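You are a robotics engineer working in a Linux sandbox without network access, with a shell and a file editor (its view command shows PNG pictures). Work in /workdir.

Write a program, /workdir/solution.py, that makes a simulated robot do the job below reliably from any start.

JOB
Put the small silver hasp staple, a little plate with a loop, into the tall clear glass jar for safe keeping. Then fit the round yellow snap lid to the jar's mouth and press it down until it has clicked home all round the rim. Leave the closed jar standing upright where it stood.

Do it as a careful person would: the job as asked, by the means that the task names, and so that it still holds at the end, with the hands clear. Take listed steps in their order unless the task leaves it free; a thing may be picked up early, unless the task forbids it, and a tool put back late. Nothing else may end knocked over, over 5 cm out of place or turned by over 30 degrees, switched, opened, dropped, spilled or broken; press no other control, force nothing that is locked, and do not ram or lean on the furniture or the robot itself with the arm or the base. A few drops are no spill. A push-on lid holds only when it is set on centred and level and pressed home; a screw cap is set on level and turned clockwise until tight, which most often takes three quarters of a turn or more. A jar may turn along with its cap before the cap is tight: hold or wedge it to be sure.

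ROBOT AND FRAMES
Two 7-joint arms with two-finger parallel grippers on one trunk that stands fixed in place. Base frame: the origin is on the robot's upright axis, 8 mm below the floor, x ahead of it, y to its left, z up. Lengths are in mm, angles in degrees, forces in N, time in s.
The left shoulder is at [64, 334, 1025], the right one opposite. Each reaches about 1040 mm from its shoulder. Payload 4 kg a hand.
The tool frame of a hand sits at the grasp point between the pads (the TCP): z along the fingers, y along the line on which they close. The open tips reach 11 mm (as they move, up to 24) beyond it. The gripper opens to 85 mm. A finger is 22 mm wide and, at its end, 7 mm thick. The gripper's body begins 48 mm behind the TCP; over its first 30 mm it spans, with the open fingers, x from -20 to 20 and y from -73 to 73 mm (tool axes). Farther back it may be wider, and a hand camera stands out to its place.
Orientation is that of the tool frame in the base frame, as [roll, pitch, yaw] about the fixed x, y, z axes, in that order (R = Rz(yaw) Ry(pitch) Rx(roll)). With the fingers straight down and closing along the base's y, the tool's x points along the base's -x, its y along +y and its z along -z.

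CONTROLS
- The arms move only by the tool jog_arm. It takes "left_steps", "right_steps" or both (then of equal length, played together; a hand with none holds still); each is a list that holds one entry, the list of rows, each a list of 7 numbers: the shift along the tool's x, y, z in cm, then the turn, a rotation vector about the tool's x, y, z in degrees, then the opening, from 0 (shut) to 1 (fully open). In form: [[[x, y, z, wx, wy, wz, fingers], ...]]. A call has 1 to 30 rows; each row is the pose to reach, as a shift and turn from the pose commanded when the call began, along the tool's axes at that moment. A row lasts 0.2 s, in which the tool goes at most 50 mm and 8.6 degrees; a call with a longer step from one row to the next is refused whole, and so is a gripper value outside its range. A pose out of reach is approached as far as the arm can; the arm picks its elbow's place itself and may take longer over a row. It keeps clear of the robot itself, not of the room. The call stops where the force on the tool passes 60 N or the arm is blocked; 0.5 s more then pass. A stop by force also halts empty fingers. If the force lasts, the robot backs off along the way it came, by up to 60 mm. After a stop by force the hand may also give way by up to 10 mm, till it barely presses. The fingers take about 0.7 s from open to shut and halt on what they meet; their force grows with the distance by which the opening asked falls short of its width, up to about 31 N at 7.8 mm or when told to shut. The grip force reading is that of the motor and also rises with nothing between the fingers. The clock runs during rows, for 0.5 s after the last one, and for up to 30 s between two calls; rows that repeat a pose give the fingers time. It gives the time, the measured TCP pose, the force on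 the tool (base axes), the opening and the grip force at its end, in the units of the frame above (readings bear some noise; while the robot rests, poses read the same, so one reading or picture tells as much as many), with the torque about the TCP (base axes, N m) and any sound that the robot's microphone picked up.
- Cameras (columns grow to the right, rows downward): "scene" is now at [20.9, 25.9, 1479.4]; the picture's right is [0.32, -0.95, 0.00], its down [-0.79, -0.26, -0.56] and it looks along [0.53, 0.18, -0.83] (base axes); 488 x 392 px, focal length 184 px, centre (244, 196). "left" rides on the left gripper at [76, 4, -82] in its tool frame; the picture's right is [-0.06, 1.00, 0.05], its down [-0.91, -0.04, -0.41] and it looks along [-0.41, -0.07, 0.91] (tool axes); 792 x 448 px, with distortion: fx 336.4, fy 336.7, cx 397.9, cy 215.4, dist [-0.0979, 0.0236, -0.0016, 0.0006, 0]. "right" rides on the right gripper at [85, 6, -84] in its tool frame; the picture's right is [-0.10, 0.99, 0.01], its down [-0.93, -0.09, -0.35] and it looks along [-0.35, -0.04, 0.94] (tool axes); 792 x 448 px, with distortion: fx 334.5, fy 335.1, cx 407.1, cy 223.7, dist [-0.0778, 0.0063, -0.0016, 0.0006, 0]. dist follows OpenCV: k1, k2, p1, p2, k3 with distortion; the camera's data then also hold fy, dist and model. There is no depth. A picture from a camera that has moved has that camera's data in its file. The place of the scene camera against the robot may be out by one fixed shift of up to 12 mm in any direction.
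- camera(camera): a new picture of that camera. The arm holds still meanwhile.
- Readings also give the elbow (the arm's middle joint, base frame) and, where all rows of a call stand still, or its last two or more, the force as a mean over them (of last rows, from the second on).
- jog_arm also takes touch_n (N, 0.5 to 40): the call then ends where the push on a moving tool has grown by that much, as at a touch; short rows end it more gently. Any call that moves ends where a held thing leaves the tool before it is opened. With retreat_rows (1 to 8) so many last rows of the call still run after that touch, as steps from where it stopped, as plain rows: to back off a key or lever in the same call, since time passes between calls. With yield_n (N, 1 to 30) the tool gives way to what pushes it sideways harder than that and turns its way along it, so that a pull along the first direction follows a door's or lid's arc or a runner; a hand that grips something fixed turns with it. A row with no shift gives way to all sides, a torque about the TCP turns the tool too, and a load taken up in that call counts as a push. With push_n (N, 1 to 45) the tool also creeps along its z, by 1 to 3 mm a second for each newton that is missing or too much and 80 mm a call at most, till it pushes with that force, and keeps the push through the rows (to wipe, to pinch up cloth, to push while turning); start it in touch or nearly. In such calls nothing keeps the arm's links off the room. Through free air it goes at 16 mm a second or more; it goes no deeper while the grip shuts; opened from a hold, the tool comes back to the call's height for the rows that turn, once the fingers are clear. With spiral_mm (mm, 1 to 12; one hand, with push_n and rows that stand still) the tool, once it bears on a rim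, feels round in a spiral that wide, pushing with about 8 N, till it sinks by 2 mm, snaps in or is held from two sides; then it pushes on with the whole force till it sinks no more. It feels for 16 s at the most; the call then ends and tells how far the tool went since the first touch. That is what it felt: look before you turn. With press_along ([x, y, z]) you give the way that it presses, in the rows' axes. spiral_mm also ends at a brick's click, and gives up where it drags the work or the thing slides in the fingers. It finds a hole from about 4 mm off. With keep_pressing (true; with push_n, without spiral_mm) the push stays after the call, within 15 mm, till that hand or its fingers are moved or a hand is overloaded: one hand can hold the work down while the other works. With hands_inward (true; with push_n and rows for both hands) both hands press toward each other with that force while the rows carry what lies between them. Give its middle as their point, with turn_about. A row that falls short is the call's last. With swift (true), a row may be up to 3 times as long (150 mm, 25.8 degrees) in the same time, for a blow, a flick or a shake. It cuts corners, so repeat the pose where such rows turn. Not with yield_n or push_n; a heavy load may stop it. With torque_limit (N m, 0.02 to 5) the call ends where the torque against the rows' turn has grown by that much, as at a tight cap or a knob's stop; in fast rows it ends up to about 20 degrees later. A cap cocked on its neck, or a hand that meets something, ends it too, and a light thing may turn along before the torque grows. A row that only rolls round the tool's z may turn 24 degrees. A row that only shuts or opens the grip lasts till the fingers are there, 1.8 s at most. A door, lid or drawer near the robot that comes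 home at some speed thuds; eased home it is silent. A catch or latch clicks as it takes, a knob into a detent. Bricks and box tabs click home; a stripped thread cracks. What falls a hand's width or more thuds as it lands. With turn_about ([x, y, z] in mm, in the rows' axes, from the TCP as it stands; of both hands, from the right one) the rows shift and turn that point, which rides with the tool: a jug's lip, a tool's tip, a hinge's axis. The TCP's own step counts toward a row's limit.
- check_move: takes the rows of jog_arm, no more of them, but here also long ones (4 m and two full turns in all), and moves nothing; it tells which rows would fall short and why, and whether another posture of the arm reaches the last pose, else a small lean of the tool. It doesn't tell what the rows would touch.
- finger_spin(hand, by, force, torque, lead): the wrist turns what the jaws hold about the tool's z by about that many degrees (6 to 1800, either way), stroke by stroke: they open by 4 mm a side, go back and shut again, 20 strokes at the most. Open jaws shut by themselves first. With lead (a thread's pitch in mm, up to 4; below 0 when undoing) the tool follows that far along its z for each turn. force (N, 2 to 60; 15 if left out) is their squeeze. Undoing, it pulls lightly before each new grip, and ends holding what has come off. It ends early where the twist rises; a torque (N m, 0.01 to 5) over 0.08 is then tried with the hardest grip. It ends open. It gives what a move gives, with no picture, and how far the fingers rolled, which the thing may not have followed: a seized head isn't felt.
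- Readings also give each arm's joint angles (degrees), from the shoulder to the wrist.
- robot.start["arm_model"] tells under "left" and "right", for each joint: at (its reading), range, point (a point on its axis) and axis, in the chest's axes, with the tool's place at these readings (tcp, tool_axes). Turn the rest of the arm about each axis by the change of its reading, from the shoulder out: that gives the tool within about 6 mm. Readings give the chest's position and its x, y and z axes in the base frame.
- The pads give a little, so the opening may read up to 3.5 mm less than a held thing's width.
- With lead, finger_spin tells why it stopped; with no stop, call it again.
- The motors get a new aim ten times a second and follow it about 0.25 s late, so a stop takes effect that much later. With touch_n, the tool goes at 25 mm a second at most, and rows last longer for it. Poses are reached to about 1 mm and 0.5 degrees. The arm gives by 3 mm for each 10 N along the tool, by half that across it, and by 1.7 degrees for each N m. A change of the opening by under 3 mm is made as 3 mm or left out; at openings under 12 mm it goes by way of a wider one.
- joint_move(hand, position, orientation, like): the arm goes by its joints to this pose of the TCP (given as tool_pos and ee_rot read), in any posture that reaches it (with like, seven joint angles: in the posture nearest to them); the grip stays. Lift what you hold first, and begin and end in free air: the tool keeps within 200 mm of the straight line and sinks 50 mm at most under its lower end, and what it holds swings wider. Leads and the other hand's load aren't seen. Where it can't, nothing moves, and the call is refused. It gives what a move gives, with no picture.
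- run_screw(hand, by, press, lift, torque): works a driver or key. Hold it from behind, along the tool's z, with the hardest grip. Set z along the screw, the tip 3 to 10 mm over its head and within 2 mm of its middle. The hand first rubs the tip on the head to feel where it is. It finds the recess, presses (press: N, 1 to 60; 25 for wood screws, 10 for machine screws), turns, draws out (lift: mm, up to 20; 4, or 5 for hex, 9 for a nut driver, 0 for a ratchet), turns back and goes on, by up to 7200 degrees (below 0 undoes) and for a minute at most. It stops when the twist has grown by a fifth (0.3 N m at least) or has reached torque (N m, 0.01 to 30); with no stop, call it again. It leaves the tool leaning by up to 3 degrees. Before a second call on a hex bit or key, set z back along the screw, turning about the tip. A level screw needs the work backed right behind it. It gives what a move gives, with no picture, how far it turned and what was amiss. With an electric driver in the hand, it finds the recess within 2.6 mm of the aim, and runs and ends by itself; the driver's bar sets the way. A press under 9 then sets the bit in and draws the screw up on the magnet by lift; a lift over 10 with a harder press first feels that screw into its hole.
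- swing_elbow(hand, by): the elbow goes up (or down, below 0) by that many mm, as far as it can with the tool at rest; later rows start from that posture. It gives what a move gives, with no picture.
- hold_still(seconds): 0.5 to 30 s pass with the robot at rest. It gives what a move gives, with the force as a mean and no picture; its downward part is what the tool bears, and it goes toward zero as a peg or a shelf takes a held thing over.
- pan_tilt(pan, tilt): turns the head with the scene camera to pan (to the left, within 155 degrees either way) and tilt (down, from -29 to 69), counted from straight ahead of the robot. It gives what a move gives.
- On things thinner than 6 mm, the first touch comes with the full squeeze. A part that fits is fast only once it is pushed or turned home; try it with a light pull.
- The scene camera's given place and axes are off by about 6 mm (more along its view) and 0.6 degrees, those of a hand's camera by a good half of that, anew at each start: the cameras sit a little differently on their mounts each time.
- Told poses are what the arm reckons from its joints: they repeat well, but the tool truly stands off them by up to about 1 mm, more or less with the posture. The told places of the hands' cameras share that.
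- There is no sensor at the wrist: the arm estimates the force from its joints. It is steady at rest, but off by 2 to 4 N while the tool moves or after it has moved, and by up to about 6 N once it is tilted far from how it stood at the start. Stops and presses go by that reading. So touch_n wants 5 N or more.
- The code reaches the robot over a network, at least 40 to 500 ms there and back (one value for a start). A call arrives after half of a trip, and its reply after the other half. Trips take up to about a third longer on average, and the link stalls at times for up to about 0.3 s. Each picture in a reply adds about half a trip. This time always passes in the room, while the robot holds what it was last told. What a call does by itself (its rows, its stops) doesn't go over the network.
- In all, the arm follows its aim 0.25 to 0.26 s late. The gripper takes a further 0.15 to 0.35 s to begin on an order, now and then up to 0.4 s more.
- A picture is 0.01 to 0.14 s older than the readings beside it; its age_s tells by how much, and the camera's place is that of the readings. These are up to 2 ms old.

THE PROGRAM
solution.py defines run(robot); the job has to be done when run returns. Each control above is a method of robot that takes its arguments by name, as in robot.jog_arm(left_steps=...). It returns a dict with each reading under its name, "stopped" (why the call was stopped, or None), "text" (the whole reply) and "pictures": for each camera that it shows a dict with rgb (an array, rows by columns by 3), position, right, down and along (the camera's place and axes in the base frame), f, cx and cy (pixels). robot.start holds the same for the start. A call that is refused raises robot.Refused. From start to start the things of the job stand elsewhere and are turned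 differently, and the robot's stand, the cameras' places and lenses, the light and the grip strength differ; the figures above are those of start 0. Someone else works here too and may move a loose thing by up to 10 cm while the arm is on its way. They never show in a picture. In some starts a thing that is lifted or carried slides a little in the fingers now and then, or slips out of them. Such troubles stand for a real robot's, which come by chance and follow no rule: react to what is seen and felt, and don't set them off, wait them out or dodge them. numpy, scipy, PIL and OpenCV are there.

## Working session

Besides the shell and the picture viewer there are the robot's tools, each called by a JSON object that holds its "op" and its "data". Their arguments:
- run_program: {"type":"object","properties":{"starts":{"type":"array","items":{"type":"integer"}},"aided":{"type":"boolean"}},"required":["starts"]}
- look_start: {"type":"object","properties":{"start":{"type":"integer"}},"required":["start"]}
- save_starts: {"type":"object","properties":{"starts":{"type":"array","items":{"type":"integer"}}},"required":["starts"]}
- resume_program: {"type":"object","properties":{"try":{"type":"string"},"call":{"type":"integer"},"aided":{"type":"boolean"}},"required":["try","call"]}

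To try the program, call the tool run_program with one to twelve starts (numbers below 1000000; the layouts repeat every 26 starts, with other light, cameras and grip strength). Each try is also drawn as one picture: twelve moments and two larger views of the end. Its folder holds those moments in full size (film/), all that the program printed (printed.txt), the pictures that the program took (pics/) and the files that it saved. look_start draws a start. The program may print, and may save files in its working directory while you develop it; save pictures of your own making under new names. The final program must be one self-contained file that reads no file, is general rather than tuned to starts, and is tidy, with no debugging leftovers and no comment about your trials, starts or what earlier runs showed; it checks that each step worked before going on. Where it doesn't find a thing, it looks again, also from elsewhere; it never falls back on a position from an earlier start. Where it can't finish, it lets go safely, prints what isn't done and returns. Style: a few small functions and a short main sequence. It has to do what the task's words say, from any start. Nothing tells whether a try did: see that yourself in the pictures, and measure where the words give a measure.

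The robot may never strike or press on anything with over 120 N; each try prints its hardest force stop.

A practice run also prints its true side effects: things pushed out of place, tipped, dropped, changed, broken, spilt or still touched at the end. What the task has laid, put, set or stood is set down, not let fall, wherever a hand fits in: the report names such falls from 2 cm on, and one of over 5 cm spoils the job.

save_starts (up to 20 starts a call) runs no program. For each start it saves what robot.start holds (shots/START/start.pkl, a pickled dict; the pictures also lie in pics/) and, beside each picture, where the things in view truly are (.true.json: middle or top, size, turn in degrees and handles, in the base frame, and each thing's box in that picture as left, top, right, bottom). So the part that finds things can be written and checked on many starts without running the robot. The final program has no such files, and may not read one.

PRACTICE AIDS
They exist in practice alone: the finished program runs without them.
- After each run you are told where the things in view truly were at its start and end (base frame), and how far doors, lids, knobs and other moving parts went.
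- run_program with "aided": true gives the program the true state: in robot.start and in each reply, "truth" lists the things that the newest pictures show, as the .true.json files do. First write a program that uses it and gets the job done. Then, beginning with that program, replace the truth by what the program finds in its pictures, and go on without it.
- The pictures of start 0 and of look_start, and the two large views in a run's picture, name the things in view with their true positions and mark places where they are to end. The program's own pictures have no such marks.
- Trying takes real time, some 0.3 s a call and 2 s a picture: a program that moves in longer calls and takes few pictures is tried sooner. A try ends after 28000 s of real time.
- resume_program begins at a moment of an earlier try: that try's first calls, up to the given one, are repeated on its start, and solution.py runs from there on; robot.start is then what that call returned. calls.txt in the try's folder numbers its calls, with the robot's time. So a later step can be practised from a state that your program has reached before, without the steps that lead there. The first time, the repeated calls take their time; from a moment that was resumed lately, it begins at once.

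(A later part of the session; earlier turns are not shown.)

```bash
cd /workdir && cat mk.sh && sh mk.sh && wc solution.py && awk 'length>120' solution.py | wc -l && cat parts/d_task.py
```

```text
cat parts/[a-d]_*.py > main.py
cat main.py "$@" > solution.py
python3 -c "import main"
  957  5572 44425 solution.py
0
# ---------------------------------------------------------------- carrying with both hands

def both_round(foot, headings, gap):
    return {hand: rim_pose(foot, heading, gap) for hand, heading in zip(HANDS, headings)}


class Hold:
    """The lid, or the equally wide jar, squeezed between the four fingertips of both hands."""

    def __init__(self, arms, headings):
        self.arms, self.headings, self.holding = arms, headings, False
        self.squeeze, self.trim, self.idle = 8.0, 0.0, 0.0

    def across(self):
        return unit(self.headings.mean() + 90)

    def pressure(self):
        return (self.arms.force("left") - self.arms.force("right")) @ self.across() / 2

    def feel(self):
        """The thing's foot, from the circle through the fingertips; also evens out the next move's hold."""
        corners = np.vstack([self.arms.corners(hand, 1) for hand in HANDS])
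        middle = corners.mean(0)
        flat = (corners - middle)[:, :2]
        middle[:2] += np.linalg.lstsq(np.c_[2 * flat, np.ones(4)], (flat ** 2).sum(1), rcond=None)[0][:2]
        self.holding = abs(span(corners - middle).mean() - LID_RADIUS) < 2.8
        if not self.holding:
            raise Setback("nothing is between the hands")
        lacking = RIM_FORCE - (self.pressure() - self.idle)
        if abs(lacking) > 1.5:
            self.squeeze = np.clip(self.squeeze + 0.6 * lacking, 7, 20)
        self.trim += 0.35 * (corners[2:, 2].mean() - corners[:2, 2].mean())
        return middle - RIM_HEIGHT * UP

    def move(self, foot, step):
        for _ in range(3):
            inward = self.trim * UP - self.squeeze * self.across()
            goals = {hand: rim_pose(foot + SIDE[hand] * inward, heading) for hand, heading in zip(HANDS, self.headings)}
            arrived = self.arms.move(goals, step=step, rest=2, give=40)
            felt = self.feel()
            if arrived:
                return felt
        raise Setback("the hands are held up")

    def take(self, foot):
        self.arms.move(both_round(foot, self.headings, 0.6), step=4, rest=2)
        self.idle = self.pressure()
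        for lift in (0, 0, 20):
            self.move(foot + lift * UP, 4)

    def carry(self, start, end, headings, height):
        """Lift the thing from one foot to a height and bring it over another."""
        way = np.linspace(np.r_[start[:2], height], np.r_[end[:2], height], 3)
        for foot, self.headings in zip(way, np.linspace(self.headings, headings, 3)):
            self.move(foot, 15)

    def lower(self, foot):
        """Centre the thing exactly above a foot, then go down to it slowly."""
        aim = above = foot + 22 * UP
        for _ in range(5):
            miss = above - self.move(aim, 5)
            if span(miss) < 0.4:
                break
            aim = aim + miss
        return self.move(aim + foot - above, 2)

    def ease(self, back=0, down=0):
        """Take the squeeze off: aim each hand this far back and down from where it is."""
        goals = {hand: (self.arms.pose(hand)[0] - back * unit(heading) - down * UP, attitude(heading, RIM_PITCH))
                 for hand, heading in zip(HANDS, self.headings)}
        self.arms.back_off(goals, step=5, rest=2, give=40)

    def let_go(self, bench):
        """Slide the fingers down the thing's side until it no longer wedges them apart, then draw them back."""
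        self.ease()
        for down in (14, 24, 34):
            if self.holding:
                room = min(self.arms.corners(hand, -1)[:, 2].min() for hand in HANDS) - bench
                self.ease(4, min(down, room + 3))
                self.holding = max(map(self.arms.opening, HANDS)) > JAWS_OPEN + 0.45
        self.ease(RIM_GAP)


def shift_jar(arms, scene, place):
    """Take the jar by its wall and set it down at another place."""
    (first, last), wall = plan_carry(scene, scene.jar, place), 100 * UP
    scene.jar_home = scene.jar if scene.jar_home is None else scene.jar_home
    arms.go(both_round(scene.jar + (CARRY_HEIGHT + 25) * UP, first, RIM_GAP), jaws=JAWS_OPEN)
    arms.go(both_round(scene.jar + wall, first, RIM_GAP), step=8, touch_n=7)
    hold = Hold(arms, first)
    try:
        hold.take(scene.jar + wall)
        hold.carry(scene.jar, place, last, scene.bench + wall[2] + 17)
        hold.lower(place + wall - 5 * UP)
    finally:
        hold.let_go(scene.bench)
    arms.rise(scene.overhead())
    scene.survey()
    if span(scene.jar - place) > 8:
        raise Setback("the jar does not stand where it was set")


# ---------------------------------------------------------------- the staple

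def get_at(arms, scene, staple):
    """The hand and attitude for the staple; where the jar bars the way, it is first set aside."""
    with suppress(Setback):
        return plan_pinch(staple, scene.jar, scene.lid)
    shift_jar(arms, scene, plan_room(scene, staple))
    return plan_pinch(staple, scene.jar, scene.lid)


def pinch_staple(arms, scene, staple):
    """Look closely at the staple, feel for the bench beside it and pinch its loop; return the hand."""
    scene.tried.append(staple.foot)
    hand, turn = get_at(arms, scene, staple)
    lean = abs(turn[2, 1])

    def above(height):
        return {hand: pose_with(PINCH_POINT, staple.foot + height * UP, turn)}

    arms.go(stance(ASIDE) | above(TRAVEL_HEIGHT), jaws=PINCH_JAWS)
    scene.check_jar(scene.look())
    arms.go(above(60), step=10, touch_n=10)
    from_afar, staple = staple.score, refit_staple(scene.look([hand]), staple, (6, 6, 0, 12))
    if from_afar * staple.score < 0.03:
        raise scene.missing("staple")
    arms.go(above(30), step=10, touch_n=8)
    arms.move(above(-8), step=2, touch_n=6)
    scene.check_touch(arms.corners(hand, -1)[:, 2].min() - 7 * lean + 0.3)
    arms.move(arms.shifted([hand], (6 - 10 * lean) * UP))
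    arms.move(arms.shifted([hand], 0), jaws=0, rest=2)
    if not arms.pinches(hand):
        raise Setback("the fingers shut on nothing")
    scene.tried.pop()
    return hand


def check_pinch(arms, hand):
    if not arms.pinches(hand):
        raise Setback("the staple has slipped from the fingers")


def lower_into_jar(arms, scene, hand):
    """Reach as deep into the jar as the hand fits, and let the staple go there."""
    heading = bearing(scene.jar - SHOULDER[hand])
    overs = [pose_with(PINCH_POINT, scene.jar + TRAVEL_HEIGHT * UP + ahead * unit(heading), attitude(heading, pitch))
             for pitch, ahead in ((80, 7), (72, 12), (65, 15), (58, 18), (51, 18), (45, 18))]
    position, turn = next((pose for pose in overs if can_reach(hand, pose)), overs[-1])
    loose = arms.opening(hand) + 14
    depth = next(d for d in count(60) if clearance((position - d * UP, turn), loose, scene.jar, JAR_HEIGHT) < 3)
    arms.rise(scene.overhead())
    check_pinch(arms, hand)
    arms.go(stance(ASIDE) | {hand: (position, turn)}, step=20)
    scene.check_jar(scene.look())
    arms.go(arms.shifted([hand], -depth * UP), step=5, touch_n=7)
    scene.check_jar(scene.look())
    check_pinch(arms, hand)
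    arms.heard = ""
    arms.move(arms.shifted([hand], 0), jaws=loose, rest=4)
    if "thud" not in arms.heard:
        raise Setback("the staple was not heard to land")


def put_staple_back(arms, scene, hand, position, turn):
    arms.rise(scene.overhead())
    arms.go({hand: (np.r_[position[:2], scene.overhead()], turn)}, step=20)
    arms.move({hand: (position, turn)}, step=10, touch_n=8)
    arms.move(arms.shifted([hand], 0), jaws=PINCH_JAWS)


def stow_staple(arms, scene):
    staple = scene.find_staple()
    if scene.staple_in_jar(staple):
        return
    hand = pinch_staple(arms, scene, staple)
    taken_at = arms.aim[hand]
    try:
        lower_into_jar(arms, scene, hand)
    finally:
        if arms.pinches(hand):
            put_staple_back(arms, scene, hand, *taken_at)


# ---------------------------------------------------------------- the lid

def slide_lid(arms, scene):
    """Push the lid over the bench with the shut fingers, to where both hands can take it."""
    start, end, hand, turn = plan_slide(scene)
    way, across = unit(bearing(end - start) + np.array([0, 90]))
    leading_edge = turn @ (np.sign(way @ turn) * [16, 7, 0])

    def above(spot, height):
        return {hand: pose_with(PINCH_POINT, spot + height * UP - (leading_edge @ across) * across, turn)}

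    arms.go(stance(ASIDE) | above(start, TRAVEL_HEIGHT), jaws=0)
    arms.go(above(start, 20), step=10, touch_n=8)
    arms.go(above(end, 20), step=8, touch_n=10)
    arms.go(above(end - 8 * way, 20))
    arms.rise(scene.overhead())
    scene.survey()


def reach_round_lid(arms, scene):
    """Bring the fingertips down beside the lid's rim, looking on the way; return its foot."""
    headings = plan_carry(scene, scene.lid, scene.jar)[0]
    arms.go(both_round(np.r_[scene.lid[:2], scene.bench + CARRY_HEIGHT + 25], headings, RIM_GAP), jaws=JAWS_OPEN)
    views = scene.look()
    scene.check_jar(views)
    foot = spot_lid(views, scene.lid, (10, 10, 0))
    arms.go(both_round(foot + 2 * UP, headings, RIM_GAP), step=8, touch_n=10)
    views = scene.look()
    foot = spot_lid(views, foot)
    if all(seal_shows(view, foot) for view in views):
        raise Setback("the lid lies upside down")
    return np.r_[foot[:2], max(foot[2], scene.bench)]


def sink_lid(hold, scene):
    """Lower the lid into the jar's mouth; where it rides on the rim, try again close by."""
    slid = 0
    for aside in (0, *3.5 * unit(np.arange(0, 360, 60)), 0):
        goal = scene.seat() + aside - (7 + slid) * UP
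        felt = hold.lower(goal)
        if "snap" in hold.arms.heard:
            return
        seen = spot_lid(scene.look(), felt)
        slid, proud = seen[2] - felt[2], seen[2] - scene.seat()[2]
        if proud < SEAT_PLAY:
            break
    borne = felt[2] - goal[2] > 3 or proud > -4
    if not borne or proud > MOUTH_PLAY:
        raise Setback("the lid does not come to rest in the jar's mouth")


def set_lid_on(arms, scene, foot):
    """Carry the lid onto the jar; on a setback, lay it back where it was."""
    (first, last), height = plan_carry(scene, scene.lid, scene.jar), scene.bench + CARRY_HEIGHT
    hold = Hold(arms, first)
    try:
        hold.take(foot)
        hold.carry(foot, scene.jar, last, height)
        sink_lid(hold, scene)
    except Setback:
        hold.carry(hold.feel(), foot, first, height)
        hold.move(foot, 8)
        raise
    finally:
        hold.let_go(scene.bench)


def press_lid(arms, foot, headings):
    """Press with four fingertips spaced round the lid, harder and harder until it has snapped."""
    tips = np.array([-11, 0, tip_reach(PRESS_JAWS)])
    spots = {hand: foot + LID_HEIGHT * UP + SIDE[hand] * PRESS_OFFSET * unit(headings.mean() + 90) for hand in HANDS}

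    def above(height):
        return {hand: pose_with(tips, spots[hand] + height * UP, attitude(heading, PRESS_PITCH))
                for hand, heading in zip(HANDS, headings)}

    def load():
        return sum(arms.force(hand)[2] for hand in HANDS)

    arms.rise(foot[2] + 75)
    arms.go(above(30), jaws=PRESS_JAWS, step=20)
    arms.go(above(5), step=5, rest=2)
    idle = load()
    for _ in range(16):
        drift = {hand: (arms.corners(hand, -1).mean(0) - spots[hand]) * [1, 1, 0] for hand in HANDS}
        arms.move({hand: (position - 4.5 * UP - drift[hand], turn) for hand, (position, turn) in arms.aim.items()},
                  step=3, rest=2, give=80)
        if load() - idle > PRESS_FORCES["snap" not in arms.heard]:
            break
    arms.back_off(above(18), step=4)
    arms.rise(foot[2] + 75)
    if "snap" not in arms.heard:
        raise Setback("the lid did not snap")


def fit_lid(arms, scene):
    if not scene.lid_on_jar() and widest(rim_grips(scene.lid, scene.jar)) < 147:
        slide_lid(arms, scene)
    set_lid_on(arms, scene, reach_round_lid(arms, scene))
    scene.check_lid_seated()


def close_jar(arms, scene):
    if not scene.lid_seated(MOUTH_PLAY if "snap" in arms.heard else SEAT_PLAY):
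        arms.heard = ""
        fit_lid(arms, scene)
    press_lid(arms, scene.lid, plan_carry(scene, scene.lid, scene.jar)[1])
    scene.check_lid_seated()


# ---------------------------------------------------------------- the job

def persist(step, arms, scene, tries=12):
    """Survey the bench and try the step, anew after each setback; True once it has worked."""
    for _ in range(tries):
        try:
            scene.survey()
            step(arms, scene)
            return True
        except (Setback, arms.robot.Refused) as setback:
            print(f"{step.__name__}: {setback}")
        finally:
            arms.rise(scene.overhead())
    return False


def return_jar(arms, scene):
    shift_jar(arms, scene, scene.jar_home)


def run(robot):
    arms = Arms(robot)
    scene = Scene(arms)
    stowed = persist(stow_staple, arms, scene)
    if scene.jar_home is not None and not persist(return_jar, arms, scene):
        print("Not done: the jar is not back in its place.")
    if not stowed:
        print("Not done: the staple is not in the jar, and the lid is not on.")
    elif not persist(close_jar, arms, scene):
        print("Not done: the staple is in the jar, but the lid is not pressed home.")
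    else:
        print("Done: the staple is in the jar and the lid has snapped home.")
    arms.move(stance(ASIDE))
```

```bash
cd /workdir && cat parts/a_geometry.py parts/c_robot.py
```

```text
"""Put the hasp staple into the glass jar, then fit the snap lid and press it home.

The lid is wider than a gripper opens, so both hands carry it between their open fingertips.
Lengths are in mm and angles in degrees. A hand's pose is (position, rotation matrix) in the base
frame; a thing's foot is the middle of its underside.
"""
from collections import namedtuple
from contextlib import suppress
from functools import lru_cache, partial
from itertools import count, product
from statistics import median_low

import cv2
import numpy as np
from scipy import ndimage
from scipy.optimize import least_squares
from scipy.spatial.transform import Rotation

UP = np.array([0.0, 0.0, 1.0])
HANDS = ("left", "right")
SIDE = {"left": 1, "right": -1}
SHOULDER = {hand: np.array([64.0, 334.0 * SIDE[hand], 1025.0]) for hand in HANDS}
UPPER_ARM, FOREARM, HAND_LENGTH, JAWS_OPEN = 421, 314, 310, 85
ARM_REACH, WRIST_BEND = 718, 104

JAR_RADIUS, JAR_HEIGHT, JAR_FLOOR = 50.0, 164.0, 5.0
LID_RADIUS, LID_HEIGHT, PLUG_HEIGHT = 49.5, 25.0, 9.5
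# How far above its seat the lid may seem when it lies level in the mouth, and before it rides wholly on the rim.
SEAT_PLAY, MOUTH_PLAY = 2.3, 7.0
# Spin and tilt of the staple as it lies flat, or on its loop and a short or a long edge of its plate.
STAPLE_LIES = ((0, 0), (90, 126), (0, 97))

PINCH_POINT, PINCH_JAWS = np.array([0.0, 0.0, 16.0]), 50
RIM_PITCH, RIM_HEIGHT, RIM_GAP, RIM_FORCE = 40, 19, 10, 14
PRESS_PITCH, PRESS_JAWS, PRESS_OFFSET, PRESS_FORCES = 40, 44, 27, (36, 62)
TRAVEL_HEIGHT, CARRY_HEIGHT = 225, 178

WORK_MIDDLE, WORK_HALF = np.array([720.0, 0.0, 0.0]), (270, 560, 0)
# Position, heading and pitch of the left and the right hand while they photograph the bench, or wait.
LOOKOUTS = ((((520, 310, 1090), -5, 38), ((520, -230, 1090), 10, 38)),
            (((610, 110, 1070), 20, 48), ((680, -370, 1050), 70, 32)),
            (((680, 450, 1050), -70, 32), ((610, -20, 1070), -20, 48)))
LOOKOUT_SHIFTS = ((0, 0, 0), (20, 70, 0), (20, -90, 0), (-60, 0, 0))
ASIDE = (((670, 470, 1060), -65, 30), ((670, -450, 1060), 65, 30))
BRIGHT, BLUE = np.float32([1, 1, 1]) / 3, np.float32([-0.6, -0.4, 1])

Staple = namedtuple("Staple", "score foot yaw lie")


class Setback(Exception):
    """A step's check has failed."""


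# ---------------------------------------------------------------- geometry

def unit(heading):
    angle = np.radians(heading)
    return np.stack([np.cos(angle), np.sin(angle), 0 * angle], -1)


def bearing(way):
    return np.degrees(np.arctan2(way[..., 1], way[..., 0]))


def span(way):
    return np.hypot(way[..., 0], way[..., 1])


def count_near(spot, others):
    return sum(span(spot - other) < 15 for other in others)


def grid(middle, half, step):
    axes = [np.arange(-(h // s), h // s + 1) * s for h, s in np.broadcast(half, step)]
    return (middle + np.stack(np.meshgrid(*axes, indexing="ij"), -1)).squeeze()


def attitude(heading, pitch, lean=0):
    """Fingers along the heading and pitched down, camera on top, the whole hand leaning sideways."""
    return Rotation.from_euler("yxz", [pitch, lean, heading], degrees=True).as_matrix()[:, ::-1] * [1, -1, 1]


def tip_reach(jaws):
    """How far the fingertips stand beyond the TCP."""
    return np.sqrt(57.5 ** 2 - (jaws / 2 - 5.5) ** 2) - 33


def pose_with(tool_point, place, turn):
    return place - turn @ tool_point, turn


def rim_pose(foot, heading, gap=0):
    """Both open fingertips' upper corners on a circle round the lid, at the height of its rim."""
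    place = foot + RIM_HEIGHT * UP - np.sqrt((LID_RADIUS + gap) ** 2 - JAWS_OPEN ** 2 / 4) * unit(heading)
    return pose_with([11, 0, tip_reach(JAWS_OPEN)], place, attitude(heading, RIM_PITCH))


def can_reach(hand, pose):
    """Whether the pose leaves the arm some length, and the wrist some bend, to spare."""
    arm = pose[0] - HAND_LENGTH * pose[1][:, 2] - SHOULDER[hand]
    length = np.linalg.norm(arm)
    cosines = arm @ pose[1][:, 2] / length, (length ** 2 + FOREARM ** 2 - UPPER_ARM ** 2) / (2 * length * FOREARM)
    hand_angle, forearm_angle = np.degrees(np.arccos(np.clip(cosines, -1, 1)))
    return length < ARM_REACH and hand_angle - forearm_angle < WRIST_BEND


def hand_balls(pose, jaws):
    """Middles and radii of balls that cover the fingers, knuckles, camera and wrist."""
    half, tip = jaws / 2, tip_reach(jaws)
    one_side = [(0, half + 3, tip - 9, 12), (0, half + 8, tip - 30, 15), (0, half / 2 + 30, tip - 55, 18),
                (0, half / 4 + 44, -65, 20), (88, 0, -95, 26), (58, 30, -155, 22), (-35, 0, -82, 24),
                *((0, 0, z, 47) for z in range(-115, -HAND_LENGTH, -38))]
    balls = np.array([(x, y * side, z, r) for x, y, z, r in one_side for side in (-1, 1)])
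    return pose[0] + balls[:, :3] @ pose[1].T, balls[:, 3]


def clearance(pose, jaws, foot, height):
    """Distance from a hand to the wall of the jar, or to the rim of the lid."""
    middles, radii = hand_balls(pose, jaws)
    above = np.maximum(middles[:, 2] - foot[2] - height, 0)
    return (np.hypot(span(middles - foot) - JAR_RADIUS + 2, above) - radii - 2).min()


# ---------------------------------------------------------------- robot and scene

class Arms:
    """Moves the hands to poses in the base frame and keeps the newest readings."""

    def __init__(self, robot):
        self.robot, self.reading, self.heard = robot, robot.start, ""
        self.aim = {hand: self.pose(hand) for hand in HANDS}
        self.jaws = dict.fromkeys(HANDS, JAWS_OPEN)

    def pose(self, hand):
        turn = Rotation.from_euler("xyz", self.reading[hand + "_ee_rot"], degrees=True)
        return np.array(self.reading[hand + "_tool_pos"]), turn.as_matrix()

    def opening(self, hand):
        return self.reading[hand + "_opening"]

    def force(self, hand):
        return np.array(self.reading[hand + "_wrist_force"])

    def pinches(self, hand):
        return self.jaws[hand] == 0 and self.opening(hand) > 0.3

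    def corners(self, hand, edge):
        """The upper (edge 1) or lower (edge -1) corners of a hand's two fingertips."""
        (position, turn), jaws = self.pose(hand), self.opening(hand)
        return np.array([position + turn @ [11 * edge, side * jaws / 2, tip_reach(jaws)] for side in (-1, 1)])

    def listen(self, reply):
        self.heard += "".join(line for line in reply["text"].splitlines() if line.startswith("heard"))
        return reply

    def picture(self, hand):
        return self.listen(self.robot.camera(camera=hand))["pictures"][hand]

    def unfold(self, goals):
        """Go to the goals by the joints, into postures with the elbows up and outward."""
        for hand, (position, turn) in goals.items():
            angles = Rotation.from_matrix(turn).as_euler("xyz", degrees=True)
            with suppress(self.robot.Refused):
                self.reading = self.robot.joint_move(hand=hand, position=position.tolist(), orientation=angles.tolist(),
                                                     like=[-25 * SIDE[hand], 45, -45 * SIDE[hand], 80, 0, 60, 0])
                self.aim[hand] = position, turn
        self.move(goals)

    def move(self, goals, jaws=None, step=40, rest=0, give=6, **options):
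        """Go straight to the goals; True unless the move was stopped or ended more than `give` off."""
        changes = {}
        for hand, (position, turn) in goals.items():
            start, axes = self.aim[hand]
            self.jaws[hand] = self.jaws[hand] if jaws is None else jaws
            changes[hand] = axes.T @ (position - start), Rotation.from_matrix(axes.T @ turn).as_rotvec(degrees=True)
        rows = min(int((np.linalg.norm(list(changes.values()), axis=2) / [step, 8]).max()) + 1, 30 - rest)
        shares = [min(row / rows, 1) for row in range(1, rows + rest + 1)]
        for hand, (shift, turn) in changes.items():
            options[hand + "_steps"] = [[[*s * shift / 10, *s * turn, self.jaws[hand] / JAWS_OPEN] for s in shares]]
        self.reading = self.listen(self.robot.jog_arm(**options))
        arrived = [hand for hand in goals
                   if not self.reading["stopped"] and np.linalg.norm(self.pose(hand)[0] - goals[hand][0]) < give]
        self.aim.update({hand: goals[hand] if hand in arrived else self.pose(hand) for hand in goals})
        return len(arrived) == len(goals)

    def go(self, goals, **options):
        """A move that has to arrive."""
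        if not self.move(goals, **options):
            raise Setback(self.reading["stopped"] or "a hand fell short of its goal")

    def shifted(self, hands, by):
        return {hand: (self.aim[hand][0] + by, self.aim[hand][1]) for hand in hands}

    def back_off(self, goals, **options):
        """Move out of contact; the robot halts such a move each time a thing leaves a hand."""
        return any(self.move(goals, **options) for _ in range(3))

    def rise(self, height):
        """Lift both hands straight up to at least this height, and open those that hold nothing."""
        self.back_off({hand: (position + max(height - position[2], 0) * UP, turn)
                       for hand, (position, turn) in self.aim.items()}, step=20)
        empty = [hand for hand in HANDS if self.jaws[hand] < JAWS_OPEN and not self.pinches(hand)]
        if empty:
            self.move(self.shifted(empty, 0), jaws=JAWS_OPEN)


def stance(stands, shift=0):
    return {hand: (np.add(position, shift, dtype=float), attitude(heading, pitch))
            for hand, (position, heading, pitch) in zip(HANDS, stands)}


class Scene:
    """What is known of the bench and the things on it."""

    def __init__(self, arms):
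        self.arms, self.mounts = arms, {hand: np.zeros(6) for hand in HANDS}
        self.bench = self.middle = self.jar = self.jar_home = self.lid = None
        self.misses, self.views, self.touches, self.tried, self.doubted = 0, [], [], [], []

    def look(self, hands=HANDS):
        poses = {hand: self.arms.pose(hand) for hand in HANDS}
        jaws = {hand: self.arms.opening(hand) for hand in HANDS}
        return [View(hand, self.arms.picture(hand), poses, jaws, self.mounts[hand]) for hand in hands]

    def missing(self, thing):
        """Note a failed search, so that the next survey is made from elsewhere."""
        self.misses += 1
        return Setback(f"the {thing} is not seen where it was sought")

    def survey(self):
        """Photograph the bench from six places and find its height, the jar and the lid."""
        shift = LOOKOUT_SHIFTS[self.misses % len(LOOKOUT_SHIFTS)]
        middle, self.views = WORK_MIDDLE + shift, []
        for stands in LOOKOUTS:
            self.arms.unfold(stance(stands, shift))
            self.views += self.look()
        if self.bench is None:
            self.bench = max(np.arange(680.0, 900, 4),
                             key=lambda z: agreement(self.views, grid(middle + z * UP, WORK_HALF, 5)).mean())
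        for _ in range(2):
            self.bench = calibrate(self.views, self.mounts, middle + self.bench * UP, 0.05 if self.touches else 30)
        self.middle = middle + self.bench * UP
        self.jar, score = search(self.views, jar_evidence, self.middle, WORK_HALF, 5, (4, 3, 2, 1, 1))
        if score < 0.3:
            raise self.missing("jar")
        on_bench = match_lid(self.views, self.middle, WORK_HALF)
        on_jar = match_lid(self.views, self.seat(), (35, 35, 10))
        self.lid, score = max(on_bench, on_jar, key=lambda match: match[1])
        if score < 0.3:
            raise self.missing("lid")

    def check_touch(self, height):
        """Take the bench's height from the touches so far; call for a new survey if this one was unexpected."""
        self.touches.append(height)
        expected, self.bench = self.bench, median_low(self.touches)
        if abs(height - expected) > 4:
            raise Setback("the fingers did not meet the bench at the expected height")

    def check_jar(self, views):
        """Call for a new survey if the jar shows better elsewhere, unless one has already confirmed this place."""
        here, about = (search(views, jar_evidence, self.jar, (half, half, 0), step, (3, 2))[1]
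                       for half, step in ((4, 2), (110, 5)))
        in_sight = sum(jar_evidence(view, self.jar[None], 3)[1][0] for view in views) > 0.1
        if in_sight and about > 1.5 * here + 0.1 and not count_near(self.jar, self.doubted) and not self.lid_on_jar():
            self.doubted.append(self.jar)
            raise Setback("the jar seems to have moved")

    def staple_in_jar(self, on_bench):
        """Whether the staple shows on the jar's floor, and more clearly than the best match on the bench."""
        return fit_staple(self.views, self.jar + JAR_FLOOR * UP, (34, 34, 0)).score > max(on_bench.score, 0.16)

    def find_staple(self):
        """Of the small things on the bench, the one most like the staple and least tried in vain."""
        points = grid(self.middle, WORK_HALF, 2)
        spots = small_things(self.views, points) * (span(points - self.lid) > LID_RADIUS + 6)
        peaks = spots == ndimage.maximum_filter(spots, 15)
        found = []
        for k in np.argsort(-spots[peaks])[:12]:
            fit = fit_staple(self.views, points[peaks][k], (10, 10, 0 if self.touches else 3))
            remote = 1 + (span(fit.foot - self.jar) / 800) ** 2
            found.append(fit._replace(score=fit.score * spots[peaks][k] / remote))
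        return max(found, key=lambda staple: staple.score / (1 + count_near(staple.foot, self.tried)))

    def front_edge(self):
        """The direction into the bench, and how far along it the bench begins."""
        points = grid(self.middle, WORK_HALF, 4)
        flat = agreement(self.views, points) - 0.4
        edges = product(unit(np.arange(-30, 31, 2)), range(400, 800, 5))
        return max(edges, key=lambda edge: flat[points @ edge[0] > edge[1]].sum())

    def seat(self):
        """Where the lid's foot is when it lies in the jar's mouth."""
        return self.jar + (JAR_HEIGHT - PLUG_HEIGHT + 1) * UP

    def lid_on_jar(self):
        return span(self.lid - self.jar) < JAR_RADIUS

    def lid_seated(self, play):
        return span(self.lid - self.jar) < 8 and self.lid[2] - self.seat()[2] < play

    def check_lid_seated(self):
        self.lid = spot_lid(self.look(), self.seat())
        if not self.lid_seated(MOUTH_PLAY):
            raise Setback("the lid does not lie in the jar's mouth")

    def overhead(self):
        return (self.bench or 0) + TRAVEL_HEIGHT + 15


# ---------------------------------------------------------------- planning

def plan_reach(spots, jaws, obstacles, yaw, margin):
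    """The hand and attitude that best get down to these spots, if possible with the jaws along a yaw."""
    options = []
    for hand, heading, pitch, lean in product(HANDS, range(-120, 121, 5), range(35, 86, 10), (0, -15, 15)):
        turn = attitude(heading, pitch, lean)
        poses = [pose_with(PINCH_POINT, spot + 14 * UP, turn) for spot in spots]
        if all(can_reach(hand, (position + (TRAVEL_HEIGHT - 14) * UP, turn)) for position, _ in poses):
            room = min(clearance(pose, jaws, *obstacle) for pose in poses for obstacle in obstacles)
            skew, way = abs((heading - yaw) % 180 - 90), spots[0] - SHOULDER[hand]
            strain = 0.03 * abs(heading - bearing(way)) + 0.03 * span(way) + ((pitch - 62) / 11) ** 2 + 0.4 * abs(lean)
            if room > margin:
                options.append((min(room, 25) - 0.15 * skew - strain, hand, turn))
    if not options:
        raise Setback("no hand can get there")
    return max(options, key=lambda option: option[0])[1:]


def plan_pinch(staple, jar, lid, margin=0):
    return plan_reach([staple.foot], PINCH_JAWS, [(jar, JAR_HEIGHT), (lid, LID_HEIGHT)], staple.yaw, margin)


def rim_grips(foot, jar):
    """Pairs of headings from which the left and the right hand can hold the lid at this foot."""
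    lifted, on_jar = np.r_[foot[:2], jar[2] + CARRY_HEIGHT], span(foot - jar) < JAR_RADIUS
    free = [[heading for heading in range(-114, 115, 3) if can_reach(hand, rim_pose(lifted, heading))
             and (on_jar or clearance(rim_pose(foot, heading), JAWS_OPEN, jar, JAR_HEIGHT) > 12)] for hand in HANDS]
    return [np.array(pair) for pair in product(*free) if 138 <= pair[1] - pair[0] <= 168]


def widest(grips):
    return max(map(np.ptp, grips), default=0)


def plan_carry(scene, start, end):
    """Headings for taking a round thing and for setting it down: far apart, with little turn in between."""
    ends = rim_grips(start, scene.jar), rim_grips(end, end)
    width = min(map(widest, ends))
    if not width:
        raise Setback("the hands can't reach round it")
    pairs = product(*([grip for grip in grips if np.ptp(grip) == width] for grips in ends))
    return min(pairs, key=lambda pair: abs(pair[0][0] - pair[1][0]) + 0.5 * abs(pair[1].mean()))


def free_places(scene, foot, others):
    """Places on the bench, the nearest first, to which a round thing can go without meeting the others."""
    inward, edge = scene.front_edge()
    for distance, heading in product(range(30, 211, 15), range(0, 360, 15)):
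        place = foot + distance * unit(heading)
        passings = [span(np.linspace(foot, place, 20) - other) for other in others]
        if (place @ inward > min(edge + 60, foot @ inward - 1)
                and all(passing.min() >= min(passing[0], 2.4 * JAR_RADIUS) for passing in passings)):
            yield place


def plan_slide(scene):
    """Start, end, hand and attitude of a fingertip's push that takes the lid to where both hands get round it."""
    for place in free_places(scene, scene.lid, [scene.jar]):
        if widest(rim_grips(place, scene.jar)) >= 162:
            way = unit(bearing(place - scene.lid))
            path = np.linspace(scene.lid - (LID_RADIUS + 26) * way, place - LID_RADIUS * way, 3)
            with suppress(Setback):
                return path[0], path[-1], *plan_reach(path, 0, [(scene.jar, JAR_HEIGHT)], bearing(way), margin=10)
    raise Setback("the lid can't be pushed to a better place")


def plan_room(scene, staple):
    """The nearest place for the jar that lets a hand get at the staple."""
    for place in free_places(scene, scene.jar, [scene.lid, staple.foot]):
        with suppress(Setback):
            plan_carry(scene, scene.jar, place)
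            plan_pinch(staple, place, scene.lid, margin=10)
            return place
    raise Setback("the jar can't be set out of the way")
```

```bash
cd /workdir && cat parts/b_vision.py
```

```text
# ---------------------------------------------------------------- pictures

class View:
    """A hand camera's picture, with corrections to the camera's place and a mask over the hands."""

    def __init__(self, hand, picture, poses, jaws, mount):
        self.picture, self.mount, self.nudge = picture, mount, np.zeros(3)
        self.colour = np.log(picture["rgb"].astype(np.float32) + 12)
        self.grey, self.sheen = self.colour.mean(2), self.colour @ np.c_[BRIGHT, 1.5 * BLUE]
        self.free = np.zeros(self.grey.shape, np.float32)
        self.free[3:-3, 3:-3] = 1
        for other in HANDS:
            (self.mask_fingers if other == hand else self.mask_hand)(poses[other], jaws[other])

    def mask_fingers(self, pose, jaws):
        half, tip = jaws / 2, tip_reach(jaws)
        outline = [(14, half - 4, tip + 4), (14, half + 15, tip + 4), (14, half - 4, tip - 45),
                   (24, half + 38, tip - 45), (24, 76, -50), (24, 0, -50)]
        for side in (-1, 1):
            finger = np.array([(x * face, y * side, z) for x, y, z in outline for face in (-1, 1)])
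            pixels = self.project(pose[0] + finger @ pose[1].T)
            cv2.fillConvexPoly(self.free, cv2.convexHull(pixels.astype(np.int32)), 0)

    def mask_hand(self, pose, jaws):
        middles, radii = hand_balls(pose, jaws)
        eye, axes = self.place()
        for pixel, radius, depth in zip(self.project(middles), radii, (middles - eye) @ axes[2]):
            if depth > 2 * radius:
                cv2.circle(self.free, pixel.astype(int).tolist(), int(1.3 * radius * self.picture["f"] / depth), 0, -1)

    def place(self):
        told = np.array([self.picture[name] for name in ("right", "down", "along")])
        turn = Rotation.from_rotvec(self.mount[3:], degrees=True).as_matrix()
        return self.picture["position"] + self.mount[:3] @ told + self.nudge, turn @ told

    def project(self, points):
        eye, axes = self.place()
        x, y, z = np.moveaxis((points - eye) @ axes.T, -1, 0)
        x, y = x / np.maximum(z, 1), y / np.maximum(z, 1)
        lens = self.picture
        k1, k2, p1, p2, k3 = lens["dist"]
        r2 = np.minimum(x * x + y * y, 4)
        gain = 1 + r2 * (k1 + r2 * (k2 + r2 * k3)) + np.clip(2 * (p1 * y + p2 * x), -0.1, 0.1)
        return np.stack([lens["f"] * (x * gain + p2 * r2) + lens["cx"],
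                         lens["fy"] * (y * gain + p1 * r2) + lens["cy"]], -1) - 0.5

    def read(self, image, pixels):
        return (cv2.remap(image, pixels, None, cv2.INTER_LINEAR, borderMode=cv2.BORDER_REPLICATE),
                cv2.remap(self.free, pixels, None, cv2.INTER_NEAREST))

    def sample(self, image, points):
        """The image's values at these points of the room, and whether each is in sight."""
        return self.read(image, self.project(points).astype(np.float32))


def blur(image, sigma):
    return cv2.GaussianBlur(image, (0, 0), sigma)


@lru_cache(maxsize=24)
def edge_ways(view, sigma):
    """Cosine and sine of twice the direction of the edge at each pixel, fading where there is no clear edge."""
    down, across = np.gradient(blur(view.sheen, 0.62 * sigma), axis=(0, 1))
    moments = np.stack([down ** 2 - across ** 2, -2 * down * across, down ** 2 + across ** 2], -1)
    moments = blur(moments[:, :, 0] + moments[:, :, 1], sigma)
    return moments[..., :2] / (moments[..., 2:] + (0.03 / sigma) ** 2)


def texture(view, points, sigma=0.7):
    flat, seen = view.sample(blur(view.grey, sigma), points)
    detail = blur(flat, 0.8) - blur(flat, 4)
    return detail / np.sqrt(blur(detail ** 2, 3) + 1e-5) * seen, seen


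def agreement(views, points):
    """Near 1 where the views show the same texture at a level sheet of points, else near 0."""
    maps, seen = np.array([texture(view, points, 2) for view in views]).swapaxes(0, 1)
    power = (maps ** 2).sum(0)
    return blur(maps.sum(0) ** 2 - power, 4) / (blur((seen.sum(0) - 1) * power, 4) + 0.3)


def vertex(before, peak, after):
    return 0.5 * (before - after) / (before - 2 * peak + after - 1e-9)


def match_patches(views, middle, step=1.5, wide=22, slack=9):
    """Patches of bench seen twice: both views' numbers and where each view puts the patch."""
    points = grid(middle, WORK_HALF, step)
    maps, seen = zip(*(texture(view, points) for view in views))
    eyes = np.array([view.place()[0] for view in views])
    for row, col in product(*(range(wide, size - wide, 20) for size in points.shape[:2])):
        window, spot = np.s_[row - wide:row + wide + 1, col - wide:col + wide + 1], points[row, col]
        nearest = [k for k in np.argsort(np.linalg.norm(eyes - spot, axis=1)) if seen[k][window].all()]
        for a, b in ((a, b) for n, a in enumerate(nearest[:2]) for b in nearest[n + 1:]):
            fit = cv2.matchTemplate(maps[b][window], maps[a][window][slack:-slack, slack:-slack], cv2.TM_CCOEFF_NORMED)
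            i, j = np.unravel_index(fit.argmax(), fit.shape)
            if fit[i, j] > 0.6 and 0 < min(i, j) and max(i, j) < 2 * slack:
                shift = [i + vertex(*fit[i - 1:i + 2, j]) - slack, j + vertex(*fit[i, j - 1:j + 2]) - slack, 0]
                yield a, b, spot, spot + step * np.array(shift)


def calibrate(views, mounts, middle, doubt):
    """Adjust the cameras' places until the views agree on the bench top; return its height."""
    matches = list(match_patches(views, middle))
    if len(matches) < 30:
        raise Setback("the bench top can't be made out")
    pairs = np.array([match[:2] for match in matches])
    rise = np.zeros(1)
    unknowns = [rise, *mounts.values(), *(view.nudge for view in views)]
    spread = np.r_[doubt, [2.5, 2.5, 3.5, 0.3, 0.3, 0.3] * 2, [0.4] * 3 * len(views)]

    def places():
        return [np.array(part)[pairs] for part in zip(*(view.place() for view in views))]

    def misfit(values):
        for unknown, part in zip(unknowns, np.split(values, np.cumsum([len(u) for u in unknowns]))):
            unknown[:] = part
        eyes, axes = places()
        ways = np.einsum("npij,npi->npj", axes, rays)
        hits = eyes + ways * (middle[2] + rise - eyes[..., 2:]) / ways[..., 2:]
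        gaps = (hits[:, 0, :2] - hits[:, 1, :2]) / 0.5
        size = (gaps ** 2).sum(1, keepdims=True) + 1e-9
        return np.r_[(gaps * np.sqrt(np.log1p(size) / size)).ravel(), values / spread]

    old_eyes, old_axes = places()
    rays = np.einsum("npij,npj->npi", old_axes, np.array([match[2:] for match in matches]) - old_eyes)
    misfit(least_squares(misfit, np.concatenate(unknowns), x_scale=spread, ftol=1e-4, max_nfev=40).x)
    return middle[2] + rise[0]


# ---------------------------------------------------------------- finding things

def jar_evidence(view, feet, band):
    """How much darker the glass is than its background along both upright outlines."""
    way = view.place()[0] - feet
    swing = np.degrees(np.arccos(JAR_RADIUS / np.maximum(span(way), JAR_RADIUS)))
    axis = feet[:, None] + np.linspace(22, JAR_HEIGHT - 6, int(50 / band))[:, None] * UP
    total = weight = 0
    for side in (-1, 1):
        out = unit(bearing(way) + side * swing)[:, None]
        outer, seen = view.sample(view.grey, axis + (JAR_RADIUS + band) * out)
        inner, also = view.sample(view.grey, axis + (JAR_RADIUS - band) * out)
        seen = seen * also * (span(way) > JAR_RADIUS + 15)[:, None]
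        total += (np.clip((outer - inner) / 0.2, -1, 1) * seen).mean(1) / 2
        weight += seen.mean(1) / 2
    return total, weight


def lid_evidence(view, feet, band):
    """How much yellower the lid is than what shows just beyond its edge."""
    out = unit(np.arange(0, 360, 5 * max(band, 1)))
    near = (view.place()[0] - feet) @ out.T > LID_RADIUS + 10
    axis = feet[:, None] + np.where(near, PLUG_HEIGHT, LID_HEIGHT - 1)[..., None] * UP
    yellow = view.colour @ (0.5 * BRIGHT - BLUE)
    outer, seen = view.sample(yellow, axis + (LID_RADIUS + band) * out)
    inner, also = view.sample(yellow, axis + (LID_RADIUS - band) * out)
    return (np.tanh((inner - outer) / 0.25) * seen * also).mean(1), (seen * also).mean(1)


def staple_outline(lie):
    """The four edges of the staple's plate and both halves of its loop, as rows of points about its foot."""
    arc = 13 * UP + 9 * np.roll(unit(np.arange(0, 91, 30)), 1, axis=1)
    half = [np.linspace((-12, 11, 1), (12, 11, 1), 6), np.linspace((15, -8, 1), (15, 8, 1), 6),
            np.vstack([(0, 9, 4), (0, 9, 8.5), arc])]
    lines = np.vstack([half, np.multiply(half, (-1, -1, 1))])
    lines = lines @ Rotation.from_euler("zx", lie, degrees=True).as_matrix().T
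    return lines + (0.8 - lines[..., 2].min()) * UP


def staple_evidence(outline, view, poses, band):
    """How well the picture's edges run along each line of the outline; a pose is foot and yaw."""
    axes = np.stack(np.broadcast_arrays(unit(poses[:, 3]), unit(poses[:, 3] + 90), UP), 1)
    pixels = view.project(poses[:, None, None, :3] + outline @ axes[:, None]).astype(np.float32)
    middles = (pixels[:, :, 1:] + pixels[:, :, :-1]).reshape(len(poses), -1, 2) / 2
    across, down = np.moveaxis(np.diff(pixels, axis=2).reshape(middles.shape), -1, 0)
    width = band * view.picture["f"] / np.linalg.norm(view.place()[0] - poses[0, :3])
    edges, seen = view.read(edge_ways(view, max(round(4 * width) / 4, 0.75)), middles)
    along = edges[..., 0] * (across ** 2 - down ** 2) + edges[..., 1] * 2 * across * down
    length = across ** 2 + down ** 2
    share = seen / (length + 0.2 * length.mean(1, keepdims=True) + 1e-6)
    return (share * [along, length]).reshape(2, len(poses), len(outline), -1).mean(3)


def search(views, evidence, pose, half, step, bands):
    """The pose with the best evidence, evenly spread over its parts, and its score; sought on ever finer grids."""
    best = -1
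    for band in bands:
        poses = grid(pose, half, step).reshape(-1, len(pose))
        total, weight = np.atleast_3d(np.hstack([np.sum([evidence(view, batch, band) for view in views], 0)
                                                 for batch in np.array_split(poses, len(poses) // 8000 + 1)]))
        uneven = (total - weight * (total.sum(1) / (weight.sum(1) + 1e-6))[:, None]).std(1)
        scores = (total.mean(1) - uneven) / (weight.mean(1) + 0.15 * len(views))
        pose, best = poses[scores.argmax()], max(best, scores.max())
        half, step = np.minimum(half, step), np.divide(step, 2)
    return pose, best


def match_lid(views, foot, half):
    return search(views, lid_evidence, foot, half, 5, (4, 3, 2, 1.2, 0.8))


def spot_lid(views, foot, half=(10, 10, 15)):
    """The foot of a lid that should be right under both cameras."""
    foot, score = match_lid(views, foot, half)
    if score < 0.3:
        raise Setback("the lid is not seen under the hands")
    return foot


def seal_shows(view, foot):
    """Whether a close view shows the grey seal within the lid's outline: then it lies upside down."""
    arc = unit(bearing(view.place()[0] - foot) + np.arange(-40, 41, 4))
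    points = foot + LID_HEIGHT * UP + np.arange(36, LID_RADIUS - 2, 0.5)[:, None, None] * arc
    yellow = view.sample(view.colour @ -BLUE, points)[0].mean(1)
    return yellow.min() < 0.72 * yellow[:6].mean()


def refit_staple(views, staple, half):
    evidence = partial(staple_evidence, staple_outline(staple.lie))
    pose, score = search(views, evidence, [*staple.foot, staple.yaw], half, (2, 2, 3, 12), (1, 0.85, 0.85))
    return Staple(score, pose[:3], pose[3], staple.lie)


def fit_staple(views, foot, half):
    fits = [refit_staple(views, Staple(0, foot, 0, lie), (*half, 180 if any(lie) else 90)) for lie in STAPLE_LIES]
    return max(fits, key=lambda staple: staple.score)


def small_things(views, points):
    """Near 1 at the middle of each small round spot on the bench that is shaded, bluish or shiny."""
    details, seen = [], []
    for view in views:
        flat, free = view.sample(blur(view.sheen, 0.7), points)
        coarse = ndimage.median_filter(blur(flat, 1)[1::3, 1::3], (11, 11, 1))
        details.append(flat - cv2.resize(coarse, flat.shape[1::-1]))
        seen.append(cv2.erode(free, np.ones((9, 9)))[..., None])
    details, seen = np.array(details), np.array(seen)
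    mean = (details * seen).sum(0) / (seen.sum(0) + 1e-6)
    change = (abs(details - mean) * seen).sum(0) / (seen.sum(0) + 0.5)
    odd = np.minimum(abs(mean[..., 0]) + 0.5 * change[..., 0] + 0.7 * np.maximum(mean[..., 1], 0), 0.35)
    (xx, xy), (_, yy) = map(np.gradient, np.gradient(blur(odd, 6)))
    return -250 * (xx + yy + np.hypot(xx - yy, 2 * xy))
```

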